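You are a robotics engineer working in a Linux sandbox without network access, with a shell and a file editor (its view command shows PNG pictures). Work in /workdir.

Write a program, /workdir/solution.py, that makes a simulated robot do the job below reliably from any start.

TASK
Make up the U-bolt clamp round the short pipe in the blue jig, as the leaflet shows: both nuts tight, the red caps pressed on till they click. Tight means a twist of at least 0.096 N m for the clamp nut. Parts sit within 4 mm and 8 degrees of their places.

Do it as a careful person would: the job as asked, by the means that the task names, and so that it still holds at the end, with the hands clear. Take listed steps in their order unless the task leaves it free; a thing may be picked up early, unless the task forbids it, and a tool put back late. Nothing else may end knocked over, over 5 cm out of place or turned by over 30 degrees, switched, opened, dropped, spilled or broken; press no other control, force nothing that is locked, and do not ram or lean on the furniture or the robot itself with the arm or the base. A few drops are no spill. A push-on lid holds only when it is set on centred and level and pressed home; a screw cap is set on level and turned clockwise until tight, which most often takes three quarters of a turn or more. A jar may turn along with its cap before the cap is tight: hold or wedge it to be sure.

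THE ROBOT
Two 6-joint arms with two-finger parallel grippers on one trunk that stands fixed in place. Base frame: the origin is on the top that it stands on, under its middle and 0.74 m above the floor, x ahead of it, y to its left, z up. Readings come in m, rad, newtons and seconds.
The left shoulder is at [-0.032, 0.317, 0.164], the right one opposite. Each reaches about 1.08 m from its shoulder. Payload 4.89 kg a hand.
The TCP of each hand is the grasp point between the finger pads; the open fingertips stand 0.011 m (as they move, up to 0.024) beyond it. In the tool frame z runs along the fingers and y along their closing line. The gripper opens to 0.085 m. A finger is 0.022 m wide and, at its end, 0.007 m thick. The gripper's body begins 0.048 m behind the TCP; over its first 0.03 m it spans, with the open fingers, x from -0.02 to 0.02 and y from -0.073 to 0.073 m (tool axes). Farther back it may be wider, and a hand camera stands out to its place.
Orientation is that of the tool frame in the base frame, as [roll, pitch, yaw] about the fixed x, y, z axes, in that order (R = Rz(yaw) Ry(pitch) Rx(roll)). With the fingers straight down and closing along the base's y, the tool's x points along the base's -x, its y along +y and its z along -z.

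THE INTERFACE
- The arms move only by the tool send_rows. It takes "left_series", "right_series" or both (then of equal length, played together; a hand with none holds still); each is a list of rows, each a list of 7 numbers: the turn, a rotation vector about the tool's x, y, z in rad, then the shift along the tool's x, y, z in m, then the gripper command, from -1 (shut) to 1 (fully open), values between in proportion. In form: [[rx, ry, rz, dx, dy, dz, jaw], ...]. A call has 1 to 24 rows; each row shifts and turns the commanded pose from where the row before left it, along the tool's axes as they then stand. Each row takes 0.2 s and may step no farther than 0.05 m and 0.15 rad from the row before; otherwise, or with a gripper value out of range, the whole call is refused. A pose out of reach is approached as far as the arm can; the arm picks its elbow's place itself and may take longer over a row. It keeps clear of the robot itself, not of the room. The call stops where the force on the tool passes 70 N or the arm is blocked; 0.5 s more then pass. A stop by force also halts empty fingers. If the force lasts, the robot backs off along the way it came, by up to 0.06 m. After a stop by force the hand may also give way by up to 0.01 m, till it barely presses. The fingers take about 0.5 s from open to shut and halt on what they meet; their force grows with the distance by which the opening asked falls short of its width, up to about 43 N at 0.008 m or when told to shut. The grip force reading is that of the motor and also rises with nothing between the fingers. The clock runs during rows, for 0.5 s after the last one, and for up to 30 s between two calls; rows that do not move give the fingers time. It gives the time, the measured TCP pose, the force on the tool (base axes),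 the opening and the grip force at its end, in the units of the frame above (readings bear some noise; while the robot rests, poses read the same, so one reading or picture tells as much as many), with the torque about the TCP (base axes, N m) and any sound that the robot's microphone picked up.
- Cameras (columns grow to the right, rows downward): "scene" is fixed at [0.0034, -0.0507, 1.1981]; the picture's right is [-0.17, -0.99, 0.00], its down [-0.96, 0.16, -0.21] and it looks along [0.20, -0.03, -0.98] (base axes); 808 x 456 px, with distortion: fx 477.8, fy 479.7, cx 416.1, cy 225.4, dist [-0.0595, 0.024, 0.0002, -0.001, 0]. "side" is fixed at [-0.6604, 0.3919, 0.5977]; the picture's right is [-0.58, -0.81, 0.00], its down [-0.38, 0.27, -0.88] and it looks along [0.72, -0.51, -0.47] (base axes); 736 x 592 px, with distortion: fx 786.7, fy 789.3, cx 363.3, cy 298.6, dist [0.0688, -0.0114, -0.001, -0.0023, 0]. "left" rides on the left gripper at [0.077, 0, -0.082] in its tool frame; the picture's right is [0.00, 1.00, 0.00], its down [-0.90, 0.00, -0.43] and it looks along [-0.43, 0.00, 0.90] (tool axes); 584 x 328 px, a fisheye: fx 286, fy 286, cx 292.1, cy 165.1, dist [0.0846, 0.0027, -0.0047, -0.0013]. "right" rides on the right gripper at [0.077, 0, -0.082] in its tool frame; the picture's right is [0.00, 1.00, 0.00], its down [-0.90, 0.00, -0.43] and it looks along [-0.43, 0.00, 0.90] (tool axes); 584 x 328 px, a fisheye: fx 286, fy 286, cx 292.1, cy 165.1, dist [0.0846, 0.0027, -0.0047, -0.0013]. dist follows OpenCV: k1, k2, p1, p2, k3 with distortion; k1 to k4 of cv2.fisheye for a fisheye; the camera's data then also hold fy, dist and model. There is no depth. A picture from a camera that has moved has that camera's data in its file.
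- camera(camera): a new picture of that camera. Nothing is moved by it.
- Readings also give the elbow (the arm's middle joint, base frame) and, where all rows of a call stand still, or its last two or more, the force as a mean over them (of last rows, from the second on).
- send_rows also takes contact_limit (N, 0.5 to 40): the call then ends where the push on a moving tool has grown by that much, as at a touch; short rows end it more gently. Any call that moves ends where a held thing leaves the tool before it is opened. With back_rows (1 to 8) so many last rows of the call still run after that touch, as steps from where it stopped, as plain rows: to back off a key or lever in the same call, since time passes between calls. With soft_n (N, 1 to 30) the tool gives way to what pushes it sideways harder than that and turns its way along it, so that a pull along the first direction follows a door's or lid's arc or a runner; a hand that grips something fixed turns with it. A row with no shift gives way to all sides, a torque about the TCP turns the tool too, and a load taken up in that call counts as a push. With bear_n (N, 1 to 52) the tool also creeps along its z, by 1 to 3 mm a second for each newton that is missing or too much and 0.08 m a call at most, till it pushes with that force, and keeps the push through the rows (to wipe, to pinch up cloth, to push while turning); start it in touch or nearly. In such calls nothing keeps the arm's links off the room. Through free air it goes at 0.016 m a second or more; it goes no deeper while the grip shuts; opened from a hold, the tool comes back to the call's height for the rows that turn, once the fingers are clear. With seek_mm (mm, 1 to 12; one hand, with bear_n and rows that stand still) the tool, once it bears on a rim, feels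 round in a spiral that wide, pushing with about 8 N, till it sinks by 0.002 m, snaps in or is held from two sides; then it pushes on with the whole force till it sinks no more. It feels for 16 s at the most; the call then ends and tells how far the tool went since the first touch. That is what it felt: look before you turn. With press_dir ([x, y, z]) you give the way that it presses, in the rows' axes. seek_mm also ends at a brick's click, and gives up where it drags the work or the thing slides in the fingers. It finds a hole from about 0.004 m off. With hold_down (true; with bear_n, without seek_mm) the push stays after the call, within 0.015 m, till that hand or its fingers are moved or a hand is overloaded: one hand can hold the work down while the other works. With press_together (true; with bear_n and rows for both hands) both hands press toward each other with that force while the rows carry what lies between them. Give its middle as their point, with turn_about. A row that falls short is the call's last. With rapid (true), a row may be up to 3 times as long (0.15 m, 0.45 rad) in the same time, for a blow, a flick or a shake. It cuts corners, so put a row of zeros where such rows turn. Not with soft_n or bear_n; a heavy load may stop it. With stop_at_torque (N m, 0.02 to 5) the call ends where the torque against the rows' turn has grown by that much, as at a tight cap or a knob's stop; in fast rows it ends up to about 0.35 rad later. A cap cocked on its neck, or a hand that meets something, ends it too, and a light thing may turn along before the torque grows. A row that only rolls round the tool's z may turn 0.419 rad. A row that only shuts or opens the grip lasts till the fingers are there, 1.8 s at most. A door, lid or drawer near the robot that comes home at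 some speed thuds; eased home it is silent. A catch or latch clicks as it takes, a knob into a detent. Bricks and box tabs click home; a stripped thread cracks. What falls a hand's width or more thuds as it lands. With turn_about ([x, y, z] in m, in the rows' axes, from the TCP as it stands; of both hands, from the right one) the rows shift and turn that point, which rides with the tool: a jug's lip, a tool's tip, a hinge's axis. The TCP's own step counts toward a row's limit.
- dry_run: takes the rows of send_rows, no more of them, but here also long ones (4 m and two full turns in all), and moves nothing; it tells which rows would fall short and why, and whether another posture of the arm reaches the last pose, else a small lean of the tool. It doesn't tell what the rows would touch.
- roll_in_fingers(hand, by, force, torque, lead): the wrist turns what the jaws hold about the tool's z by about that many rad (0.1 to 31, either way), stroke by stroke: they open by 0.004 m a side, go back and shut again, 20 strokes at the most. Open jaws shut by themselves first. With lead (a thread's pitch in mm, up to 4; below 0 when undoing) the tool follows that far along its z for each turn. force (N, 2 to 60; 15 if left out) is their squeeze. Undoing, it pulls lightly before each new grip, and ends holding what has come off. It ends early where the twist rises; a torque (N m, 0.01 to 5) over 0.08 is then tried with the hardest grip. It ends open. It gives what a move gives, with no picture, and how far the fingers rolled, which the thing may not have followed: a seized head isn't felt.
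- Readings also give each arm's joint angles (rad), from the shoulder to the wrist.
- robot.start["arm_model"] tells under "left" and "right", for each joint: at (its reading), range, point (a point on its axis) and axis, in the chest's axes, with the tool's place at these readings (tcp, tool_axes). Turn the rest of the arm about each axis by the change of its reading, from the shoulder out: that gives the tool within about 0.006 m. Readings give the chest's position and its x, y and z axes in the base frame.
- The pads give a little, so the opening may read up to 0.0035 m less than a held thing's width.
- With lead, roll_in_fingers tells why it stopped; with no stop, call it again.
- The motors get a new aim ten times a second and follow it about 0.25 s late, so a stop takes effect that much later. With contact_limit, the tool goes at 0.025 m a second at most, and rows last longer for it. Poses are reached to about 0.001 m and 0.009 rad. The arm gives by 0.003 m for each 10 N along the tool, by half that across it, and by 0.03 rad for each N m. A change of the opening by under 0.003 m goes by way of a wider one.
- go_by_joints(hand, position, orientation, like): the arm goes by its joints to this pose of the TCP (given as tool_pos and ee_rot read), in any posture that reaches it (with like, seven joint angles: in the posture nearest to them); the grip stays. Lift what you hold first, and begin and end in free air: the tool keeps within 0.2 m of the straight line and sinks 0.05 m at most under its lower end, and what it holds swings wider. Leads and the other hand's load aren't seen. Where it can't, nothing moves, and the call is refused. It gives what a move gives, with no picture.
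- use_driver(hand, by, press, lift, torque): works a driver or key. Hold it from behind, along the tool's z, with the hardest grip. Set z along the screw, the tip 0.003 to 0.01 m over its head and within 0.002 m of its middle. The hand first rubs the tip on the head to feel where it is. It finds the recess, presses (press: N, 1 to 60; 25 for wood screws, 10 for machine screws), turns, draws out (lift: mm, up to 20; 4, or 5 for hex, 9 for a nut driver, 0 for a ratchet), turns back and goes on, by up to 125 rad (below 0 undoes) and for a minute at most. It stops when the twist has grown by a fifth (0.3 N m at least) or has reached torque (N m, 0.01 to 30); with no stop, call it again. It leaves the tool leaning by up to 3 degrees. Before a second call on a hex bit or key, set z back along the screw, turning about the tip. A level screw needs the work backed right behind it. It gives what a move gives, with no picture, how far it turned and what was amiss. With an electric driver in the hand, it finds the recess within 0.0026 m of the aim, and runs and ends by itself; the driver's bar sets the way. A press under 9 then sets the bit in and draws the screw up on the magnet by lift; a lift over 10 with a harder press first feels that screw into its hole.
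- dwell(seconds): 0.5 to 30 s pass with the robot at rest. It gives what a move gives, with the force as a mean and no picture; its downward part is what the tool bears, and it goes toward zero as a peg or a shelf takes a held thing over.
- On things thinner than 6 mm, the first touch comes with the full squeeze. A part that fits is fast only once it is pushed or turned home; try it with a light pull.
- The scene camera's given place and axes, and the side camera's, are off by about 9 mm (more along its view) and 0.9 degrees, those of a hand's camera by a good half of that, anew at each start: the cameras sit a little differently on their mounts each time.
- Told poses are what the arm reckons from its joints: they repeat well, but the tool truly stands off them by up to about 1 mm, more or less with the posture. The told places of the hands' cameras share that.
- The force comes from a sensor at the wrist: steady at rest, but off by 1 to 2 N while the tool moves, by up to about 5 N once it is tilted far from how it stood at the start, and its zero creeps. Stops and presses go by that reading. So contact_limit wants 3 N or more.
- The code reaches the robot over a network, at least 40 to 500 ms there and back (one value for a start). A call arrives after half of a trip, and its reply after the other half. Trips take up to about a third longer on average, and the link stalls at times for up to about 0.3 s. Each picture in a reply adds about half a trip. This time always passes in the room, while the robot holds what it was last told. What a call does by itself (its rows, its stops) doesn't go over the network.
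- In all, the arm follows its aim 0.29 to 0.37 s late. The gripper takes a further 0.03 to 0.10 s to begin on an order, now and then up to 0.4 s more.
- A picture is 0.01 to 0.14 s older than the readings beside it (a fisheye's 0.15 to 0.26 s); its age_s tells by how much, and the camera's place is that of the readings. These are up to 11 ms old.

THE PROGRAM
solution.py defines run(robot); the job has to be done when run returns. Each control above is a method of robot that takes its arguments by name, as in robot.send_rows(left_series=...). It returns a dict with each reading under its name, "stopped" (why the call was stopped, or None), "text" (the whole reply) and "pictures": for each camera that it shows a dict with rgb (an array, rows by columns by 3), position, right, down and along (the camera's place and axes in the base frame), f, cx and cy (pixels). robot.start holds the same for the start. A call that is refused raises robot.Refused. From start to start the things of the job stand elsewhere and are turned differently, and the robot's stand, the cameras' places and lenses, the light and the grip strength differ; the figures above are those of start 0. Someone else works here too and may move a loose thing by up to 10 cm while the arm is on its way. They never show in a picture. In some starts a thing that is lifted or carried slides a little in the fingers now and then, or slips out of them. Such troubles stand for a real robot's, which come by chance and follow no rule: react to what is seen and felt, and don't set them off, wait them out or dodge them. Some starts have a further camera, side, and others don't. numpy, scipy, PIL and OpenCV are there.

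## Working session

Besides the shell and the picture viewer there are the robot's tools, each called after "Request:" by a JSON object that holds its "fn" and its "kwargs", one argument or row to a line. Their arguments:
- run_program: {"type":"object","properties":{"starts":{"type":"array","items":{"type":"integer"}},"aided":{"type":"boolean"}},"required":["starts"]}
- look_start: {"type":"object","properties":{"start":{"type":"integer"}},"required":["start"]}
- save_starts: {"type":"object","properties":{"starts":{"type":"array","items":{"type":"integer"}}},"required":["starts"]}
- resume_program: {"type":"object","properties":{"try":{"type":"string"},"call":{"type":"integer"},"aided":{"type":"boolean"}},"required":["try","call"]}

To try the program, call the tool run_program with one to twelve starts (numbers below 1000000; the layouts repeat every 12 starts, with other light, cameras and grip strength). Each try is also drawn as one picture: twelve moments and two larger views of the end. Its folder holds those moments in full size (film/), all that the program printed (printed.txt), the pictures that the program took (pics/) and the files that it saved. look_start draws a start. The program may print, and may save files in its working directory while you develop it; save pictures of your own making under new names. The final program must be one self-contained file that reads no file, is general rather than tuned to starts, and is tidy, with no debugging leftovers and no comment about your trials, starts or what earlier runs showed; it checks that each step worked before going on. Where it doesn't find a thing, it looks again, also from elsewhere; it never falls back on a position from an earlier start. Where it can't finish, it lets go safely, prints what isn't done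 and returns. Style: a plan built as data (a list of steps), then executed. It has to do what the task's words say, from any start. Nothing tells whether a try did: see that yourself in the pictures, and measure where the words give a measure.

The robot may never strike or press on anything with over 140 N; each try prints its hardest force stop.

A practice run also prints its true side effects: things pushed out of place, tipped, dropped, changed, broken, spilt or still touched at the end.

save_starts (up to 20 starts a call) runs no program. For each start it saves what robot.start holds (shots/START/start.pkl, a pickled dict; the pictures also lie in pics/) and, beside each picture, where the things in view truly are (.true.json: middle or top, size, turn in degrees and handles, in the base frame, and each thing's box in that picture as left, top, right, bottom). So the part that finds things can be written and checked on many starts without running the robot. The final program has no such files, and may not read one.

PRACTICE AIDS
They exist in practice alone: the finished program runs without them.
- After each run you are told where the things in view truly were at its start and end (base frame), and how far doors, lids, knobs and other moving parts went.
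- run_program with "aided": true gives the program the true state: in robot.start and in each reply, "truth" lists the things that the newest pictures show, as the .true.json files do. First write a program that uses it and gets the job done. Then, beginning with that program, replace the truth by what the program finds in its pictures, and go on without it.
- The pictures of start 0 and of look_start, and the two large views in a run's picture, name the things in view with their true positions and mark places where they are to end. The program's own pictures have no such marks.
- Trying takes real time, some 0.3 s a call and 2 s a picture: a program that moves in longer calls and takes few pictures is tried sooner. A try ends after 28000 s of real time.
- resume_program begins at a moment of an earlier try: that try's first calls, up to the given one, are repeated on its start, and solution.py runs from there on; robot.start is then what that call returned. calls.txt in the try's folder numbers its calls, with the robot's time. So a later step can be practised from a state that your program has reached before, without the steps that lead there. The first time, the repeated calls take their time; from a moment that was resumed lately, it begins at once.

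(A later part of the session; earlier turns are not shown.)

View /workdir/pics/m0.png

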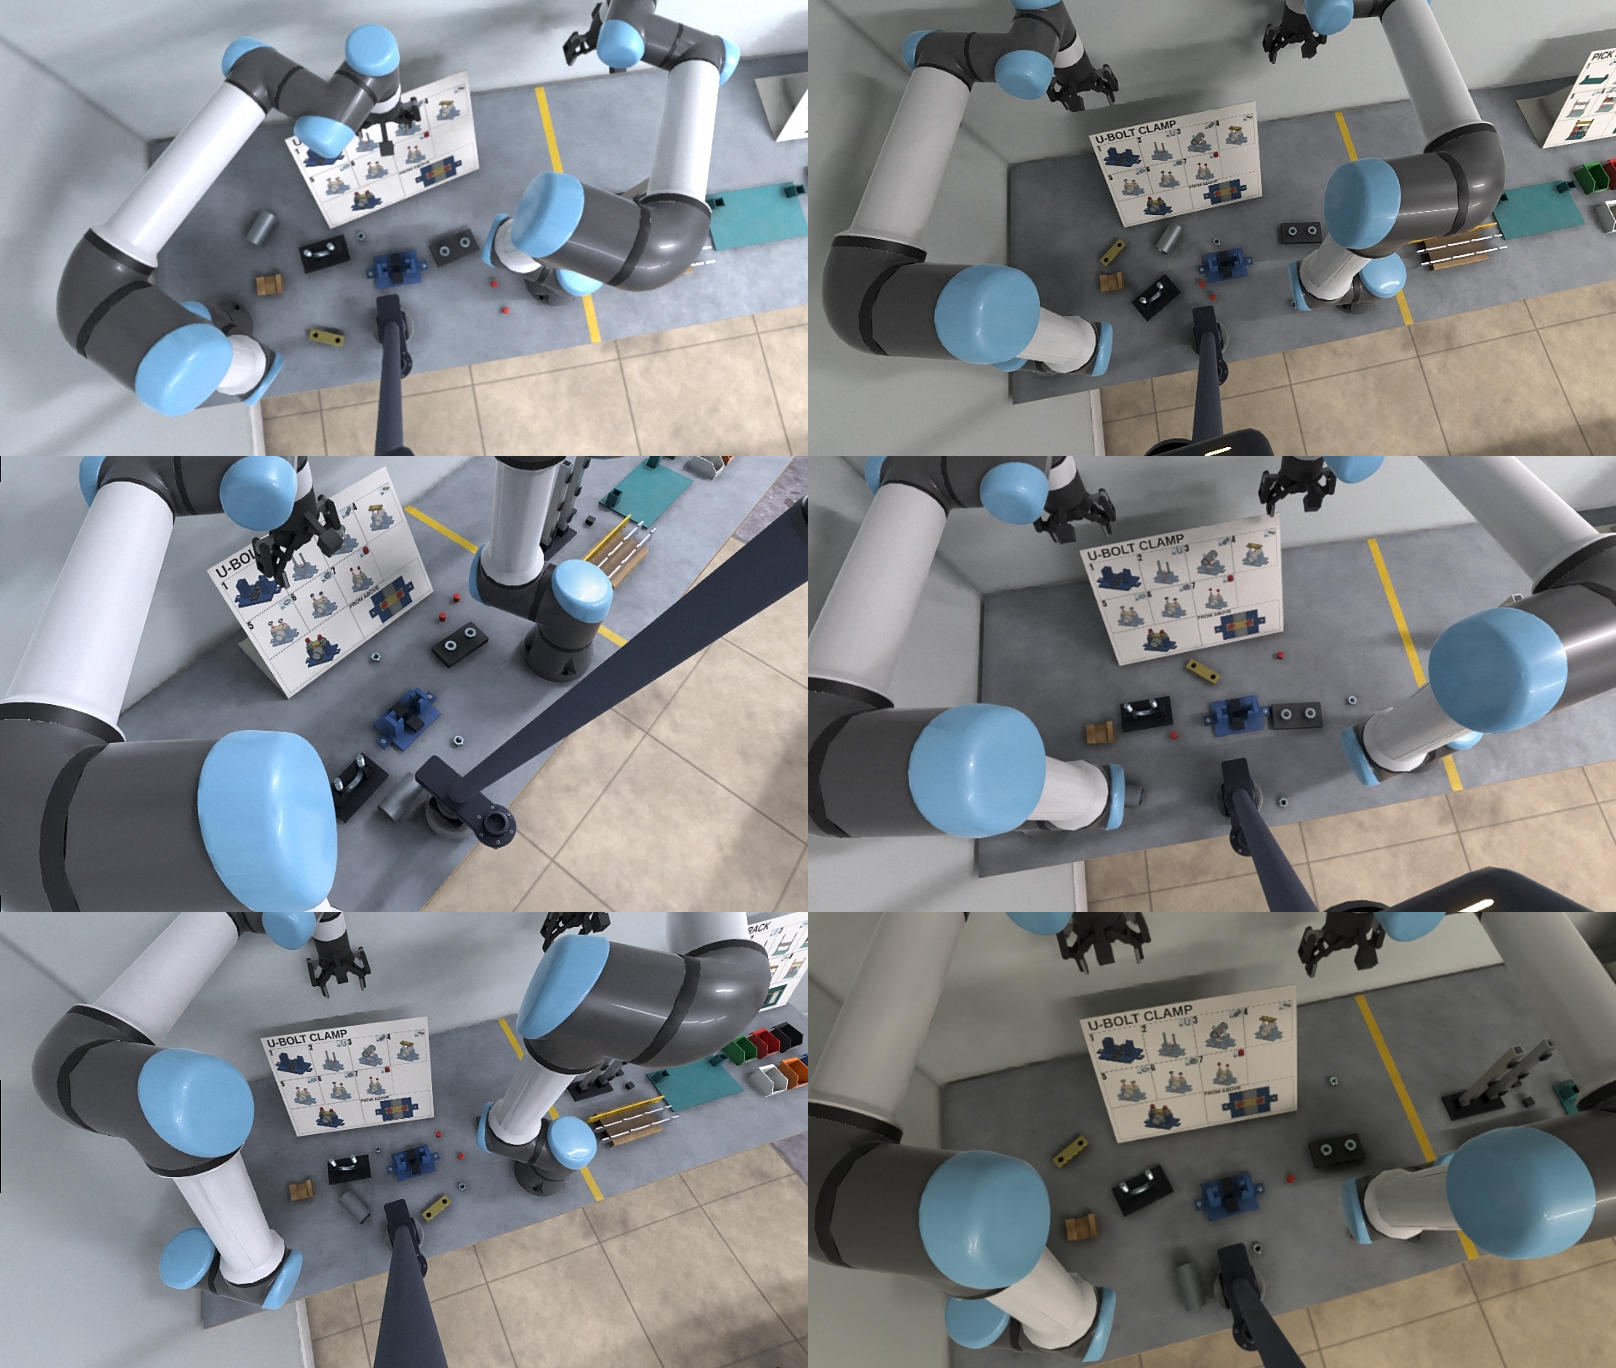

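View /workdir/pics/m1.png

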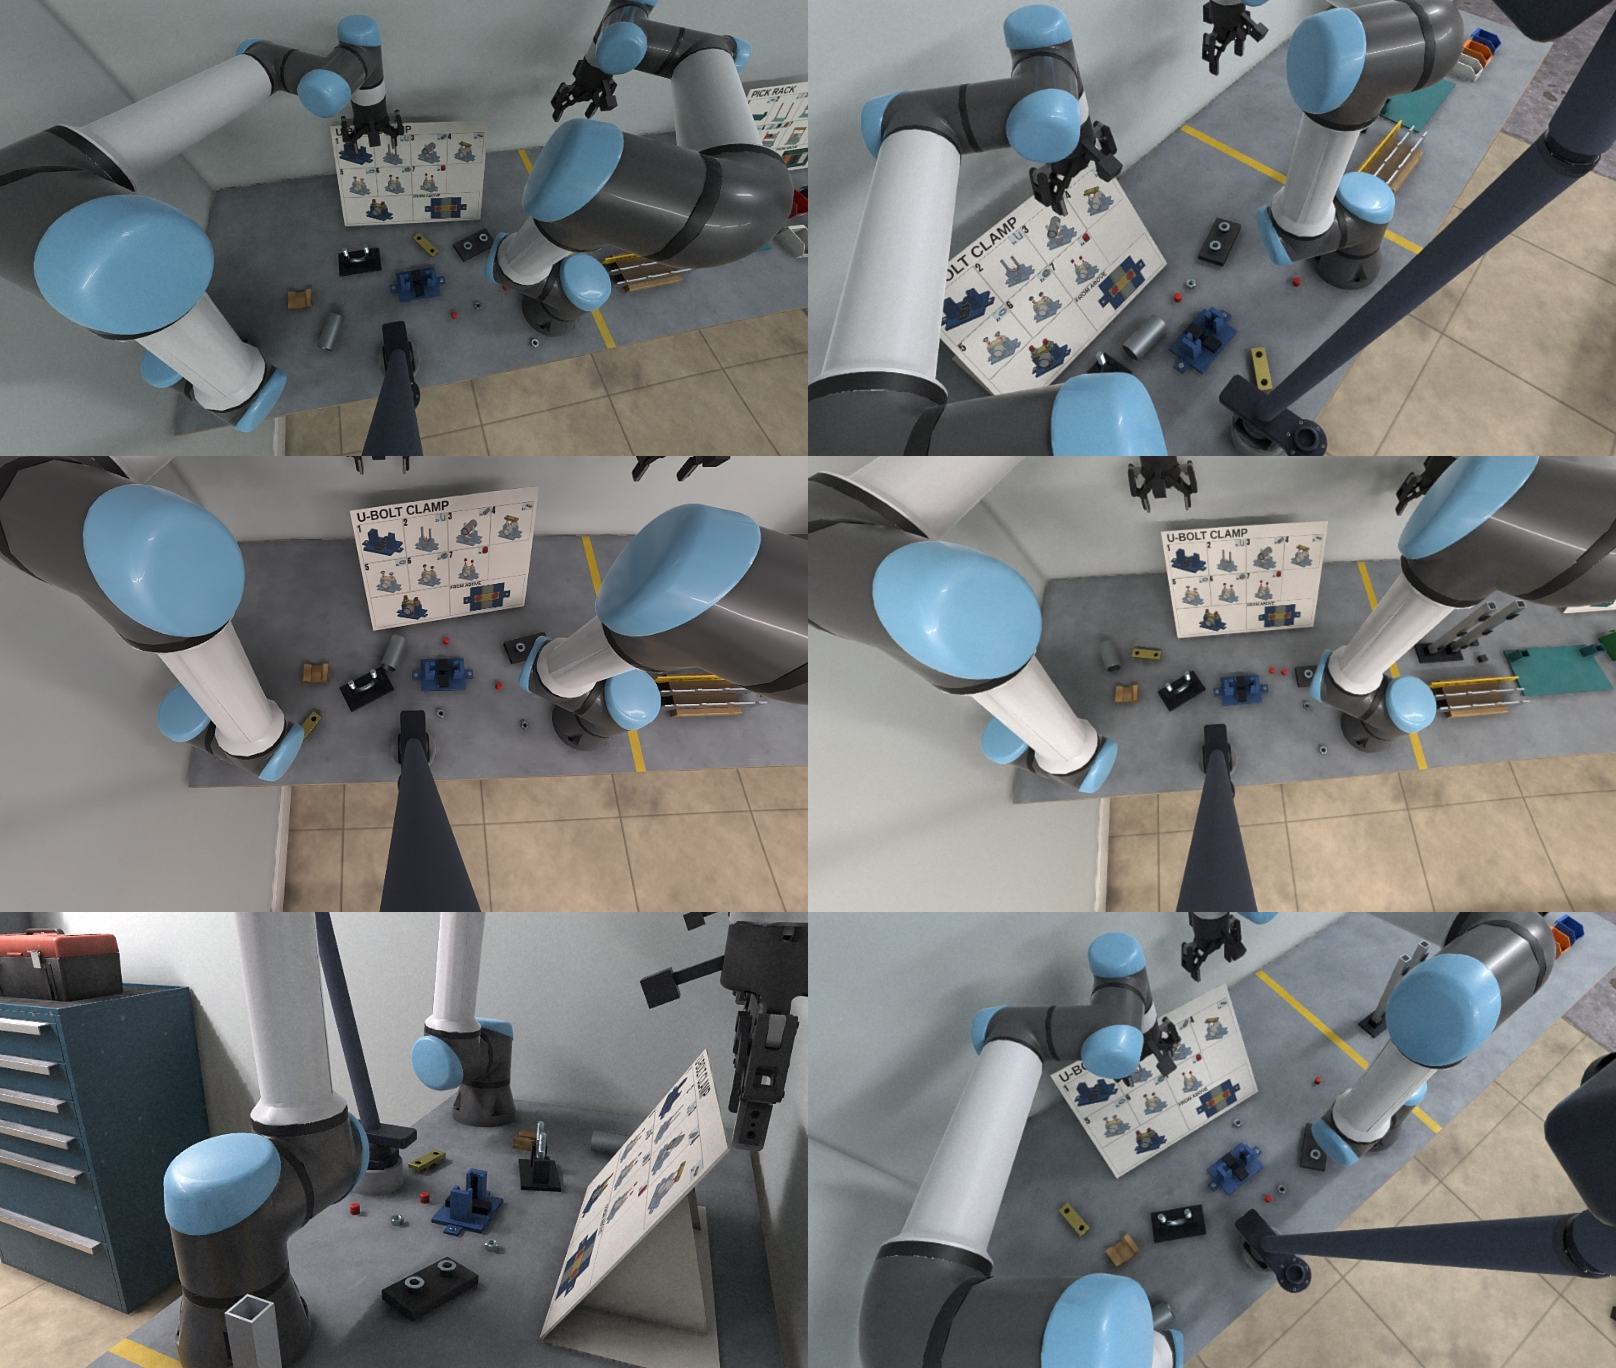

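View /workdir/pics/leaf.png

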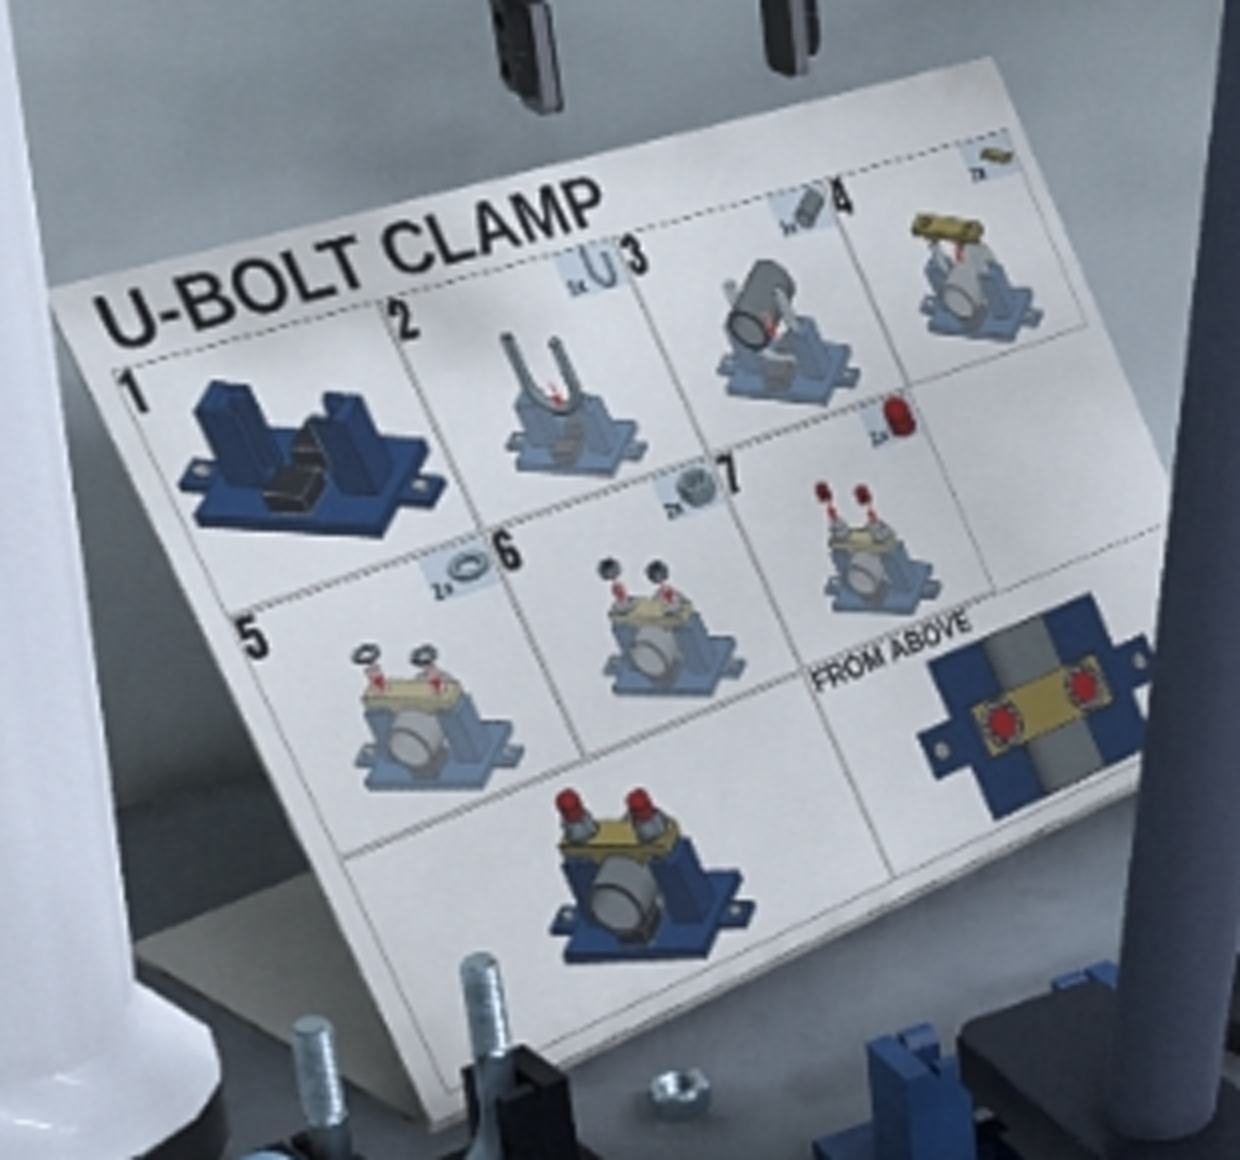

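```bash
cd /workdir; cat > lst.py <<'E'
import json,glob,pickle,sys,numpy as np
for i in map(int,sys.argv[1:]):
    seen={}
    for f in glob.glob(f'shots/{i}/pics/*.true.json'):
        for t in json.load(open(f))['things']:
            seen[(t['name'],tuple(t.get('centre',t.get('top',[0]))))]=t
    d=pickle.load(open(f'shots/{i}/start.pkl','rb'))
    print('==',i,d['left_tool_pos'],d['right_tool_pos'],d['chest position'],d['arm_model']['left']['point'][0],d['arm_model']['right']['point'][0],{c:(p['position'].round(2).tolist(),p['f'],p['rgb'].shape[:2]) for c,p in d['pictures'].items()})
    for k in sorted(seen):
        t=seen[k]
        if 'post' in t['name']: continue
        print('  ',{a:b for a,b in t.items() if a!='box'}.values())
E
python3 lst.py 0 1 2 3 4 5 6 7 8 9 10 11 12 13 | sed 's/dict_values//'
```

```text
== 0 [0.3854, -0.0489, 0.3194] [0.5092, -0.5292, 0.2602] [-0.0, -0.0001, 0.1641] [0.06, 0.42, 0.0] [0.06, -0.42, 0.0] {'scene': ([0.0, -0.05, 1.2], 477.8, (456, 808)), 'right': ([0.43, -0.53, 0.34], 286.0, (328, 584)), 'left': ([0.31, -0.05, 0.4], 286.0, (328, 584)), 'side': ([-0.66, 0.39, 0.6], 786.7, (592, 736))}
   (['black holder', [0.208, 0.146, 0.026], [0.12, 0.07, 0.051], -82.0, 0, [0.0, 0.051]])
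   (['clamp nut', [0.131, -0.323, 0.005], [0.019, 0.022, 0.01], 49.0, 0, [0.0, 0.01]])
   (['clamp nut', [0.238, 0.049, 0.005], [0.019, 0.022, 0.01], -153.0, 0, [0.0, 0.01]])
   (['clamp washer', [0.164, -0.155, 0.027], [0.024, 0.024, 0.002], -75.0, 0, [0.026, 0.029]])
   (['clamp washer', [0.178, -0.209, 0.027], [0.024, 0.024, 0.002], -75.0, 0, [0.026, 0.029]])
   (['leaflet', [0.413, -0.057, 0.133], [0.42, 0.193, 0.265], -76.0, 0, [0.0, 0.265]])
   (['red thread cap', [-0.004, -0.282, 0.008], [0.016, 0.016, 0.015], 28.0, 0, [0.0, 0.015]])
   (['red thread cap', [0.065, -0.266, 0.008], [0.016, 0.016, 0.015], 102.0, 0, [0.0, 0.015]])
   (['saddle', [0.001, 0.165, 0.008], [0.084, 0.026, 0.016], 68.0, 0, [0.0, 0.017]])
   (['short pipe', [0.296, 0.295, 0.021], [0.042, 0.084, 0.042], 52.0, 7, [-0.003, 0.045]])
   (['u-bolt', [0.207, 0.146, 0.051], [0.07, 0.012, 0.089], -82.0, 1, [0.007, 0.096]])
   (['washer board', [0.171, -0.182, 0.015], [0.116, 0.06, 0.03], -75.0, 0, [0.0, 0.031]])
== 1 [0.5362, 0.1664, 0.3463] [0.5899, -0.3191, 0.3349] [0.0, -0.0, 0.164] [0.06, 0.42, 0.0] [0.06, -0.42, 0.0] {'scene': ([-0.06, -0.03, 1.06], 380.9, (456, 808)), 'right': ([0.51, -0.32, 0.42], 286.0, (328, 584)), 'left': ([0.46, 0.17, 0.43], 286.0, (328, 584)), 'side': ([0.51, -0.84, 0.55], 786.7, (592, 736))}
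   (['clamp nut', [0.046, -0.244, 0.005], [0.019, 0.022, 0.01], 156.0, 0, [0.0, 0.01]])
   (['clamp nut', [0.261, -0.067, 0.005], [0.019, 0.022, 0.01], 19.0, 0, [0.0, 0.01]])
   (['clamp washer', [0.237, -0.342, 0.027], [0.024, 0.024, 0.002], -99.0, 0, [0.026, 0.029]])
   (['clamp washer', [0.246, -0.287, 0.027], [0.024, 0.024, 0.002], -99.0, 0, [0.026, 0.029]])
   (['leaflet', [0.463, -0.014, 0.133], [0.42, 0.193, 0.265], -87.0, 0, [0.0, 0.265]])
   (['red thread cap', [0.107, -0.029, 0.008], [0.016, 0.016, 0.015], -89.0, 0, [0.0, 0.015]])
   (['red thread cap', [0.148, -0.006, 0.008], [0.016, 0.016, 0.015], -65.0, 0, [0.0, 0.015]])
   (['saddle', [0.283, 0.229, 0.008], [0.084, 0.026, 0.016], 131.0, 0, [0.0, 0.017]])
   (['short pipe', [0.292, 0.064, 0.021], [0.042, 0.084, 0.042], 50.0, 7, [-0.003, 0.045]])
   (['u-bolt', [0.136, 0.124, 0.051], [0.07, 0.012, 0.089], -59.0, 1, [0.007, 0.096]])
== 2 [0.3846, -0.0564, 0.3197] [0.3062, -0.7778, 0.3254] [0.0, 0.0001, 0.1642] [0.06, 0.42, 0.0] [0.06, -0.42, 0.0] {'scene': ([-0.14, 0.25, 0.91], 507.9, (456, 808)), 'right': ([0.23, -0.78, 0.41], 286.0, (328, 584)), 'left': ([0.31, -0.06, 0.4], 286.0, (328, 584)), 'side': ([0.3, -0.01, 1.46], 786.7, (592, 736))}
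   (['bin rail', [0.115, -0.74, 0.033], [0.262, 0.004, 0.046], -90.0, 0, [0.01, 0.056]])
   (['clamp nut', [0.082, -0.113, 0.005], [0.019, 0.022, 0.01], 88.0, 0, [0.0, 0.01]])
   (['clamp nut', [0.341, -0.142, 0.005], [0.019, 0.022, 0.01], -163.0, 0, [0.0, 0.01]])
   (['clamp washer', [0.224, -0.319, 0.027], [0.024, 0.024, 0.002], -99.0, 0, [0.026, 0.029]])
   (['clamp washer', [0.233, -0.263, 0.027], [0.024, 0.024, 0.002], -99.0, 0, [0.026, 0.029]])
   (['leaflet', [0.484, -0.165, 0.133], [0.42, 0.193, 0.265], -94.0, 0, [0.0, 0.265]])
   (['rail holder', [0.115, -0.74, 0.012], [0.17, 0.108, 0.024], -90.0, 0, [0.0, 0.024]])
   (['red thread cap', [0.307, -0.322, 0.008], [0.016, 0.016, 0.015], -111.0, 0, [0.0, 0.015]])
   (['red thread cap', [0.32, -0.387, 0.008], [0.016, 0.016, 0.015], 7.0, 0, [0.0, 0.015]])
   (['saddle', [0.305, 0.145, 0.008], [0.084, 0.026, 0.016], -149.0, 0, [0.0, 0.017]])
   (['short pipe', [0.084, 0.049, 0.021], [0.042, 0.084, 0.042], 2.0, 7, [-0.003, 0.045]])
   (['u-bolt', [0.166, 0.09, 0.051], [0.07, 0.012, 0.089], -87.0, 1, [0.007, 0.096]])
   (['yellow sign', [0.151, -0.74, 0.03], [0.262, 0.004, 0.04], -90.0, 0, [0.01, 0.05]])
== 3 [0.5165, 0.221, 0.3081] [0.5236, -0.2018, 0.2901] [0.0001, 0.0002, 0.1641] [0.06, 0.42, 0.0] [0.06, -0.42, 0.0] {'scene': ([-0.06, 0.03, 0.98], 424.4, (456, 808)), 'right': ([0.45, -0.2, 0.37], 286.0, (328, 584)), 'left': ([0.44, 0.22, 0.39], 286.0, (328, 584)), 'side': ([0.47, -0.77, 0.43], 728.1, (592, 736))}
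   (['black holder', [0.23, 0.18, 0.026], [0.12, 0.07, 0.051], -90.0, 0, [0.0, 0.051]])
   (['clamp nut', [-0.023, -0.097, 0.005], [0.019, 0.022, 0.01], 99.0, 0, [0.0, 0.01]])
   (['clamp nut', [0.178, -0.309, 0.005], [0.019, 0.022, 0.01], 119.0, 0, [0.0, 0.01]])
   (['clamp washer', [0.161, -0.197, 0.027], [0.024, 0.024, 0.002], -97.0, 0, [0.026, 0.029]])
   (['clamp washer', [0.168, -0.142, 0.027], [0.024, 0.024, 0.002], -97.0, 0, [0.026, 0.029]])
   (['leaflet', [0.471, 0.028, 0.133], [0.42, 0.193, 0.265], -87.0, 0, [0.0, 0.265]])
   (['pipe rest', [0.2, 0.29, 0.01], [0.06, 0.044, 0.02], -90.0, 0, [0.0, 0.02]])
   (['red thread cap', [0.167, 0.123, 0.008], [0.016, 0.016, 0.015], -132.0, 0, [0.0, 0.015]])
   (['red thread cap', [0.322, -0.164, 0.008], [0.016, 0.016, 0.015], 36.0, 0, [0.0, 0.015]])
   (['saddle', [0.31, 0.031, 0.008], [0.084, 0.026, 0.016], 48.0, 0, [0.0, 0.017]])
   (['short pipe', [0.054, 0.249, 0.021], [0.042, 0.084, 0.042], -18.0, 7, [-0.003, 0.045]])
   (['u-bolt', [0.229, 0.18, 0.051], [0.07, 0.012, 0.089], -90.0, 1, [0.007, 0.096]])
== 4 [0.5931, -0.0234, 0.2908] [0.5134, -0.583, 0.3465] [0.0001, 0.0, 0.1639] [0.06, 0.42, 0.0] [0.06, -0.42, 0.0] {'scene': ([-0.1, -0.02, 0.83], 309.4, (456, 808)), 'right': ([0.44, -0.58, 0.43], 286.0, (328, 584)), 'left': ([0.52, -0.02, 0.37], 286.0, (328, 584)), 'side': ([0.4, -0.37, 1.11], 725.1, (592, 736))}
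   (['clamp nut', [0.081, -0.189, 0.005], [0.019, 0.022, 0.01], -43.0, 0, [0.0, 0.01]])
   (['clamp nut', [0.259, 0.009, 0.005], [0.019, 0.022, 0.01], -135.0, 0, [0.0, 0.01]])
   (['clamp washer', [0.222, -0.382, 0.027], [0.024, 0.024, 0.002], -104.0, 0, [0.026, 0.029]])
   (['clamp washer', [0.235, -0.328, 0.027], [0.024, 0.024, 0.002], -104.0, 0, [0.026, 0.029]])
   (['leaflet', [0.438, 0.011, 0.133], [0.42, 0.193, 0.265], -98.0, 0, [0.0, 0.265]])
   (['red thread cap', [0.166, -0.217, 0.008], [0.016, 0.016, 0.015], 160.0, 0, [0.0, 0.015]])
   (['red thread cap', [0.252, -0.178, 0.008], [0.016, 0.016, 0.015], 34.0, 0, [0.0, 0.015]])
   (['saddle', [0.045, -0.103, 0.008], [0.084, 0.026, 0.016], 112.0, 0, [0.0, 0.017]])
   (['short pipe', [0.108, 0.107, 0.021], [0.042, 0.084, 0.042], 120.0, 7, [-0.003, 0.045]])
   (['u-bolt', [0.224, 0.102, 0.051], [0.07, 0.012, 0.089], -96.0, 1, [0.007, 0.096]])
== 5 [0.5539, 0.0895, 0.3628] [0.4745, -0.2994, 0.3292] [0.0, 0.0, 0.1642] [0.06, 0.42, 0.0] [0.06, -0.42, 0.0] {'scene': ([-0.06, 0.04, 0.99], 465.9, (456, 808)), 'right': ([0.4, -0.3, 0.41], 286.0, (328, 584)), 'left': ([0.48, 0.09, 0.44], 286.0, (328, 584)), 'side': ([0.51, -0.18, 0.99], 628.0, (592, 736))}
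   (['clamp nut', [0.067, -0.058, 0.005], [0.019, 0.022, 0.01], 100.0, 0, [0.0, 0.01]])
   (['clamp nut', [0.4, -0.342, 0.005], [0.019, 0.022, 0.01], -5.0, 0, [0.0, 0.01]])
   (['clamp washer', [0.23, -0.317, 0.027], [0.024, 0.024, 0.002], -93.0, 0, [0.026, 0.029]])
   (['clamp washer', [0.233, -0.261, 0.027], [0.024, 0.024, 0.002], -93.0, 0, [0.026, 0.029]])
   (['leaflet', [0.457, -0.029, 0.133], [0.42, 0.193, 0.265], -93.0, 0, [0.0, 0.265]])
   (['red thread cap', [0.194, -0.17, 0.008], [0.016, 0.016, 0.015], -46.0, 0, [0.0, 0.015]])
   (['saddle', [0.375, 0.29, 0.008], [0.084, 0.026, 0.016], 120.0, 0, [0.0, 0.017]])
   (['short pipe', [0.027, 0.094, 0.021], [0.042, 0.084, 0.042], 95.0, 7, [-0.003, 0.045]])
   (['u-bolt', [0.25, 0.151, 0.051], [0.07, 0.012, 0.089], -76.0, 1, [0.007, 0.096]])
   (['washer board', [0.232, -0.289, 0.015], [0.116, 0.06, 0.03], -93.0, 0, [0.0, 0.031]])
== 6 [0.4742, -0.019, 0.2609] [0.4611, -0.5349, 0.3012] [-0.0001, -0.0002, 0.1641] [0.06, 0.42, 0.0] [0.06, -0.42, 0.0] {'scene': ([-0.09, -0.01, 0.84], 316.3, (456, 808)), 'right': ([0.38, -0.54, 0.38], 286.0, (328, 584)), 'left': ([0.4, -0.02, 0.34], 286.0, (328, 584)), 'side': ([0.26, -0.12, 1.1], 771.2, (592, 736))}
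   (['black holder', [0.286, 0.073, 0.026], [0.12, 0.07, 0.051], -91.0, 0, [0.0, 0.051]])
   (['clamp nut', [-0.019, -0.347, 0.005], [0.019, 0.022, 0.01], 139.0, 0, [0.0, 0.01]])
   (['clamp nut', [0.101, -0.229, 0.005], [0.019, 0.022, 0.01], -173.0, 0, [0.0, 0.01]])
   (['clamp washer', [0.272, -0.242, 0.027], [0.024, 0.024, 0.002], -71.0, 0, [0.026, 0.029]])
   (['clamp washer', [0.289, -0.295, 0.027], [0.024, 0.024, 0.002], -71.0, 0, [0.026, 0.029]])
   (['leaflet', [0.483, -0.113, 0.133], [0.42, 0.193, 0.265], -97.0, 0, [0.0, 0.265]])
   (['red thread cap', [0.087, -0.16, 0.008], [0.016, 0.016, 0.015], 76.0, 0, [0.0, 0.015]])
   (['red thread cap', [0.138, -0.32, 0.008], [0.016, 0.016, 0.015], -48.0, 0, [0.0, 0.015]])
   (['saddle', [0.303, -0.123, 0.008], [0.084, 0.026, 0.016], -147.0, 0, [0.0, 0.017]])
   (['short pipe', [0.097, 0.16, 0.021], [0.042, 0.084, 0.042], -114.0, 7, [-0.003, 0.045]])
   (['u-bolt', [0.285, 0.073, 0.051], [0.07, 0.012, 0.089], -91.0, 1, [0.007, 0.096]])
   (['washer board', [0.28, -0.268, 0.015], [0.116, 0.06, 0.03], -71.0, 0, [0.0, 0.031]])
== 7 [0.3868, -0.0357, 0.3429] [0.4835, -0.5468, 0.2678] [0.0001, -0.0001, 0.164] [0.06, 0.42, 0.0] [0.06, -0.42, 0.0] {'scene': ([-0.13, 0.29, 0.96], 542.2, (456, 808)), 'right': ([0.41, -0.55, 0.35], 286.0, (328, 584)), 'left': ([0.31, -0.04, 0.42], 286.0, (328, 584)), 'side': ([0.01, -0.01, 1.46], 786.7, (592, 736))}
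   (['black holder', [0.287, 0.115, 0.026], [0.12, 0.07, 0.051], -88.0, 0, [0.0, 0.051]])
   (['clamp nut', [-0.018, -0.178, 0.005], [0.019, 0.022, 0.01], -38.0, 0, [0.0, 0.01]])
   (['clamp nut', [0.291, -0.166, 0.005], [0.019, 0.022, 0.01], 39.0, 0, [0.0, 0.01]])
   (['clamp washer', [0.302, -0.264, 0.027], [0.024, 0.024, 0.002], -74.0, 0, [0.026, 0.029]])
   (['clamp washer', [0.318, -0.318, 0.027], [0.024, 0.024, 0.002], -74.0, 0, [0.026, 0.029]])
   (['leaflet', [0.459, 0.036, 0.133], [0.42, 0.193, 0.265], -89.0, 0, [0.0, 0.265]])
   (['red thread cap', [0.116, -0.304, 0.008], [0.016, 0.016, 0.015], -11.0, 0, [0.0, 0.015]])
   (['red thread cap', [0.291, -0.123, 0.008], [0.016, 0.016, 0.015], 81.0, 0, [0.0, 0.015]])
   (['saddle', [0.063, -0.096, 0.008], [0.084, 0.026, 0.016], -45.0, 0, [0.0, 0.017]])
   (['short pipe', [0.278, -0.01, 0.021], [0.042, 0.084, 0.042], -1.0, 7, [-0.003, 0.045]])
   (['u-bolt', [0.287, 0.115, 0.051], [0.07, 0.012, 0.089], -88.0, 1, [0.007, 0.096]])
   (['washer board', [0.31, -0.291, 0.015], [0.116, 0.06, 0.03], -74.0, 0, [0.0, 0.031]])
== 8 [0.559, 0.0496, 0.2933] [0.4768, -0.5024, 0.3435] [-0.0001, 0.0002, 0.164] [0.06, 0.42, 0.0] [0.06, -0.42, 0.0] {'scene': ([-0.1, -0.0, 0.82], 343.9, (456, 808)), 'right': ([0.4, -0.5, 0.42], 286.0, (328, 584)), 'left': ([0.48, 0.05, 0.37], 286.0, (328, 584)), 'side': ([0.46, -1.0, 0.38], 786.7, (592, 736))}
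   (['clamp nut', [0.052, -0.273, 0.005], [0.019, 0.022, 0.01], 147.0, 0, [0.0, 0.01]])
   (['clamp nut', [0.088, -0.069, 0.005], [0.019, 0.022, 0.01], -13.0, 0, [0.0, 0.01]])
   (['clamp washer', [0.25, -0.281, 0.027], [0.024, 0.024, 0.002], -76.0, 0, [0.026, 0.029]])
   (['clamp washer', [0.264, -0.336, 0.027], [0.024, 0.024, 0.002], -76.0, 0, [0.026, 0.029]])
   (['leaflet', [0.446, -0.094, 0.133], [0.42, 0.193, 0.265], -81.0, 0, [0.0, 0.265]])
   (['red thread cap', [0.154, -0.219, 0.008], [0.016, 0.016, 0.015], 162.0, 0, [0.0, 0.015]])
   (['red thread cap', [0.282, -0.094, 0.008], [0.016, 0.016, 0.015], 164.0, 0, [0.0, 0.015]])
   (['saddle', [0.06, 0.255, 0.008], [0.084, 0.026, 0.016], 143.0, 0, [0.0, 0.017]])
   (['short pipe', [0.245, 0.042, 0.021], [0.042, 0.084, 0.042], -111.0, 142, [-0.009, 0.051]])
   (['u-bolt', [0.157, 0.113, 0.051], [0.07, 0.012, 0.089], -63.0, 1, [0.007, 0.096]])
   (['washer board', [0.257, -0.309, 0.015], [0.116, 0.06, 0.03], -76.0, 0, [0.0, 0.031]])
== 9 [0.5557, 0.0754, 0.3107] [0.566, -0.5713, 0.2598] [-0.0001, -0.0002, 0.164] [0.06, 0.42, 0.0] [0.06, -0.42, 0.0] {'scene': ([-0.1, -0.01, 0.83], 304.9, (456, 808)), 'right': ([0.49, -0.57, 0.34], 286.0, (328, 584)), 'left': ([0.48, 0.08, 0.39], 286.0, (328, 584)), 'side': ([0.52, -1.03, 0.48], 786.7, (592, 736))}
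   (['clamp nut', [0.004, -0.281, 0.005], [0.019, 0.022, 0.01], -58.0, 0, [0.0, 0.01]])
   (['clamp nut', [0.129, -0.259, 0.005], [0.019, 0.022, 0.01], 89.0, 0, [0.0, 0.01]])
   (['clamp washer', [0.216, -0.33, 0.027], [0.024, 0.024, 0.002], -90.0, 0, [0.026, 0.029]])
   (['clamp washer', [0.216, -0.274, 0.027], [0.024, 0.024, 0.002], -90.0, 0, [0.026, 0.029]])
   (['leaflet', [0.472, -0.113, 0.133], [0.42, 0.193, 0.265], -89.0, 0, [0.0, 0.265]])
   (['red thread cap', [0.234, -0.211, 0.008], [0.016, 0.016, 0.015], 43.0, 0, [0.0, 0.015]])
   (['red thread cap', [0.241, -0.176, 0.008], [0.016, 0.016, 0.015], 2.0, 0, [0.0, 0.015]])
   (['saddle', [0.319, 0.187, 0.008], [0.084, 0.026, 0.016], 80.0, 0, [0.0, 0.017]])
   (['short pipe', [0.316, 0.292, 0.021], [0.042, 0.084, 0.042], 110.0, 7, [-0.003, 0.045]])
   (['u-bolt', [0.201, 0.088, 0.051], [0.07, 0.012, 0.089], -61.0, 1, [0.007, 0.096]])
== 10 [0.5396, 0.1533, 0.3499] [0.5282, -0.302, 0.304] [0.0, -0.0001, 0.1641] [0.06, 0.42, 0.0] [0.06, -0.42, 0.0] {'scene': ([0.47, -0.83, 0.46], 583.3, (456, 808)), 'right': ([0.45, -0.3, 0.38], 286.0, (328, 584)), 'left': ([0.46, 0.15, 0.43], 286.0, (328, 584)), 'side': ([-0.2, 0.14, 1.05], 526.4, (592, 736))}
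   (['black holder', [0.26, 0.151, 0.026], [0.12, 0.07, 0.051], -72.0, 0, [0.0, 0.051]])
   (['clamp nut', [0.1, -0.11, 0.005], [0.019, 0.022, 0.01], -72.0, 0, [0.0, 0.01]])
   (['clamp nut', [0.259, -0.117, 0.005], [0.019, 0.022, 0.01], -169.0, 0, [0.0, 0.01]])
   (['clamp washer', [0.209, -0.274, 0.027], [0.024, 0.024, 0.002], -114.0, 0, [0.026, 0.029]])
   (['clamp washer', [0.231, -0.222, 0.027], [0.024, 0.024, 0.002], -114.0, 0, [0.026, 0.029]])
   (['leaflet', [0.458, -0.069, 0.133], [0.42, 0.193, 0.265], -87.0, 0, [0.0, 0.265]])
   (['red thread cap', [0.023, -0.109, 0.008], [0.016, 0.016, 0.015], -51.0, 0, [0.0, 0.015]])
   (['red thread cap', [0.11, -0.026, 0.008], [0.016, 0.016, 0.015], 109.0, 0, [0.0, 0.015]])
   (['saddle', [0.054, 0.109, 0.008], [0.084, 0.026, 0.016], 76.0, 0, [0.0, 0.017]])
   (['short pipe', [0.371, 0.317, 0.021], [0.042, 0.084, 0.042], -90.0, 7, [-0.003, 0.045]])
   (['u-bolt', [0.26, 0.15, 0.051], [0.07, 0.012, 0.089], -72.0, 1, [0.007, 0.096]])
   (['washer board', [0.22, -0.248, 0.015], [0.116, 0.06, 0.03], -114.0, 0, [0.0, 0.031]])
== 11 [0.3885, -0.0177, 0.2675] [0.5132, -0.2825, 0.2715] [0.0001, -0.0001, 0.164] [0.06, 0.42, 0.0] [0.06, -0.42, 0.0] {'scene': ([-0.07, 0.17, 0.99], 430.0, (456, 808)), 'right': ([0.44, -0.28, 0.35], 286.0, (328, 584)), 'left': ([0.31, -0.02, 0.35], 286.0, (328, 584)), 'side': ([0.28, -0.88, 0.4], 567.7, (592, 736))}
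   (['black holder', [0.171, 0.107, 0.026], [0.12, 0.07, 0.051], -120.0, 0, [0.0, 0.051]])
   (['clamp nut', [0.078, -0.129, 0.005], [0.019, 0.022, 0.01], 16.0, 0, [0.0, 0.01]])
   (['clamp nut', [0.277, -0.163, 0.005], [0.019, 0.022, 0.01], -121.0, 0, [0.0, 0.01]])
   (['clamp washer', [0.087, -0.245, 0.027], [0.024, 0.024, 0.002], -51.0, 0, [0.026, 0.029]])
   (['clamp washer', [0.122, -0.288, 0.027], [0.024, 0.024, 0.002], -51.0, 0, [0.026, 0.029]])
   (['leaflet', [0.428, -0.063, 0.133], [0.42, 0.193, 0.265], -95.0, 0, [0.0, 0.265]])
   (['pipe rest', [0.2, 0.24, 0.01], [0.06, 0.044, 0.02], -90.0, 0, [0.0, 0.02]])
   (['red thread cap', [0.082, -0.089, 0.008], [0.016, 0.016, 0.015], -25.0, 0, [0.0, 0.015]])
   (['red thread cap', [0.235, -0.405, 0.008], [0.016, 0.016, 0.015], 140.0, 0, [0.0, 0.015]])
   (['saddle', [0.329, 0.287, 0.008], [0.084, 0.026, 0.016], 5.0, 0, [0.0, 0.017]])
   (['short pipe', [0.04, 0.274, 0.021], [0.042, 0.084, 0.042], -8.0, 7, [-0.003, 0.045]])
   (['u-bolt', [0.171, 0.108, 0.051], [0.07, 0.012, 0.089], -120.0, 1, [0.007, 0.096]])
== 12 [0.3853, -0.0506, 0.2941] [0.4655, -0.5359, 0.2957] [-0.0001, 0.0001, 0.1641] [0.06, 0.42, 0.0] [0.06, -0.42, 0.0] {'scene': ([-0.51, 0.44, 0.78], 521.0, (456, 808)), 'right': ([0.39, -0.54, 0.38], 286.0, (328, 584)), 'left': ([0.31, -0.05, 0.38], 286.0, (328, 584)), 'side': ([-0.29, -0.09, 1.12], 588.6, (592, 736))}
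   (['black holder', [0.208, 0.146, 0.026], [0.12, 0.07, 0.051], -82.0, 0, [0.0, 0.051]])
   (['clamp nut', [0.131, -0.323, 0.005], [0.019, 0.022, 0.01], 49.0, 0, [0.0, 0.01]])
   (['clamp nut', [0.238, 0.049, 0.005], [0.019, 0.022, 0.01], -153.0, 0, [0.0, 0.01]])
   (['clamp washer', [0.164, -0.155, 0.027], [0.024, 0.024, 0.002], -75.0, 0, [0.026, 0.029]])
   (['clamp washer', [0.178, -0.209, 0.027], [0.024, 0.024, 0.002], -75.0, 0, [0.026, 0.029]])
   (['leaflet', [0.413, -0.057, 0.133], [0.42, 0.193, 0.265], -76.0, 0, [0.0, 0.265]])
   (['red thread cap', [-0.004, -0.282, 0.008], [0.016, 0.016, 0.015], 28.0, 0, [0.0, 0.015]])
   (['red thread cap', [0.065, -0.266, 0.008], [0.016, 0.016, 0.015], 102.0, 0, [0.0, 0.015]])
   (['saddle', [0.001, 0.165, 0.008], [0.084, 0.026, 0.016], 68.0, 0, [0.0, 0.017]])
   (['short pipe', [0.296, 0.295, 0.021], [0.042, 0.084, 0.042], 52.0, 7, [-0.003, 0.045]])
   (['u-bolt', [0.207, 0.146, 0.051], [0.07, 0.012, 0.089], -82.0, 1, [0.007, 0.096]])
   (['washer board', [0.171, -0.182, 0.015], [0.116, 0.06, 0.03], -75.0, 0, [0.0, 0.031]])
== 13 [0.5231, 0.2028, 0.3104] [0.531, -0.2768, 0.3318] [0.0, 0.0, 0.164] [0.06, 0.42, 0.0] [0.06, -0.42, 0.0] {'scene': ([-0.06, -0.01, 1.02], 392.8, (456, 808)), 'right': ([0.45, -0.28, 0.41], 286.0, (328, 584)), 'left': ([0.45, 0.2, 0.39], 286.0, (328, 584)), 'side': ([0.38, -0.86, 0.44], 750.2, (592, 736))}
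   (['clamp nut', [0.046, -0.244, 0.005], [0.019, 0.022, 0.01], 156.0, 0, [0.0, 0.01]])
   (['clamp nut', [0.261, -0.067, 0.005], [0.019, 0.022, 0.01], 19.0, 0, [0.0, 0.01]])
   (['clamp washer', [0.237, -0.342, 0.027], [0.024, 0.024, 0.002], -99.0, 0, [0.026, 0.029]])
   (['clamp washer', [0.246, -0.287, 0.027], [0.024, 0.024, 0.002], -99.0, 0, [0.026, 0.029]])
   (['leaflet', [0.463, -0.014, 0.133], [0.42, 0.193, 0.265], -87.0, 0, [0.0, 0.265]])
   (['pipe rest', [0.2, 0.24, 0.01], [0.06, 0.044, 0.02], -90.0, 0, [0.0, 0.02]])
   (['red thread cap', [0.107, -0.029, 0.008], [0.016, 0.016, 0.015], -89.0, 0, [0.0, 0.015]])
   (['red thread cap', [0.148, -0.006, 0.008], [0.016, 0.016, 0.015], -65.0, 0, [0.0, 0.015]])
   (['saddle', [0.283, 0.229, 0.008], [0.084, 0.026, 0.016], 131.0, 0, [0.0, 0.017]])
   (['short pipe', [0.292, 0.063, 0.021], [0.042, 0.084, 0.042], 50.0, 7, [-0.003, 0.045]])
   (['u-bolt', [0.136, 0.124, 0.051], [0.07, 0.012, 0.089], -59.0, 1, [0.007, 0.096]])
   (['washer board', [0.241, -0.314, 0.015], [0.116, 0.06, 0.03], -99.0, 0, [0.0, 0.031]])
```

Request:
{"fn": "look_start", "kwargs": {
  "start": 10
}}

```text
t: 0.0
left_tool_pos: [0.5396, 0.1533, 0.3499]
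left_ee_rot: [3.141, 0.0, 3.141]
left_contact_force: [0.0, 0.0, 0.0]
left_torque: [0.0, 0.0, 0.0]
left_opening: 0.0852
left_grasp_force: 0.1
left_joint angles: [0.26, 0.094, 0.0, 1.464, 1.559, 1.571, 0.26]
left_elbow: [0.0972, 0.403, 0.587]
right_tool_pos: [0.5282, -0.302, 0.304]
right_ee_rot: [3.142, 0.0, -3.14]
right_contact_force: [0.0, 0.0, 0.0]
right_torque: [0.0, 0.0, 0.0]
right_opening: 0.0852
right_grasp_force: 0.0
right_joint angles: [-0.035, -0.061, 0.0, 1.738, 1.677, 1.571, -0.035]
right_elbow: [0.034, -0.4118, 0.588]
chest position: [0.0, -0.0001, 0.1641]
chest axes: [[1.0, 0.0, 0.0], [0.0, 1.0, 0.0], [0.0, 0.0, 1.0]]
pictures: runs/002_start10/pics/000_scene.png, runs/002_start10/pics/000_right.png, runs/002_start10/pics/000_left.png, runs/002_start10/pics/000_side.png
```

```bash
cd /workdir; python3 -c "
import cv2,numpy as np
ims=[cv2.imread(f'shots/{i}/pics/000_side.png') for i in [1,3,5,6]]
rows=[np.hstack(ims[2*r:2*r+2]) for r in range(2)]
cv2.imwrite(f'pics/m0.png',np.vstack(rows))
"
```

```text
(no output)
```

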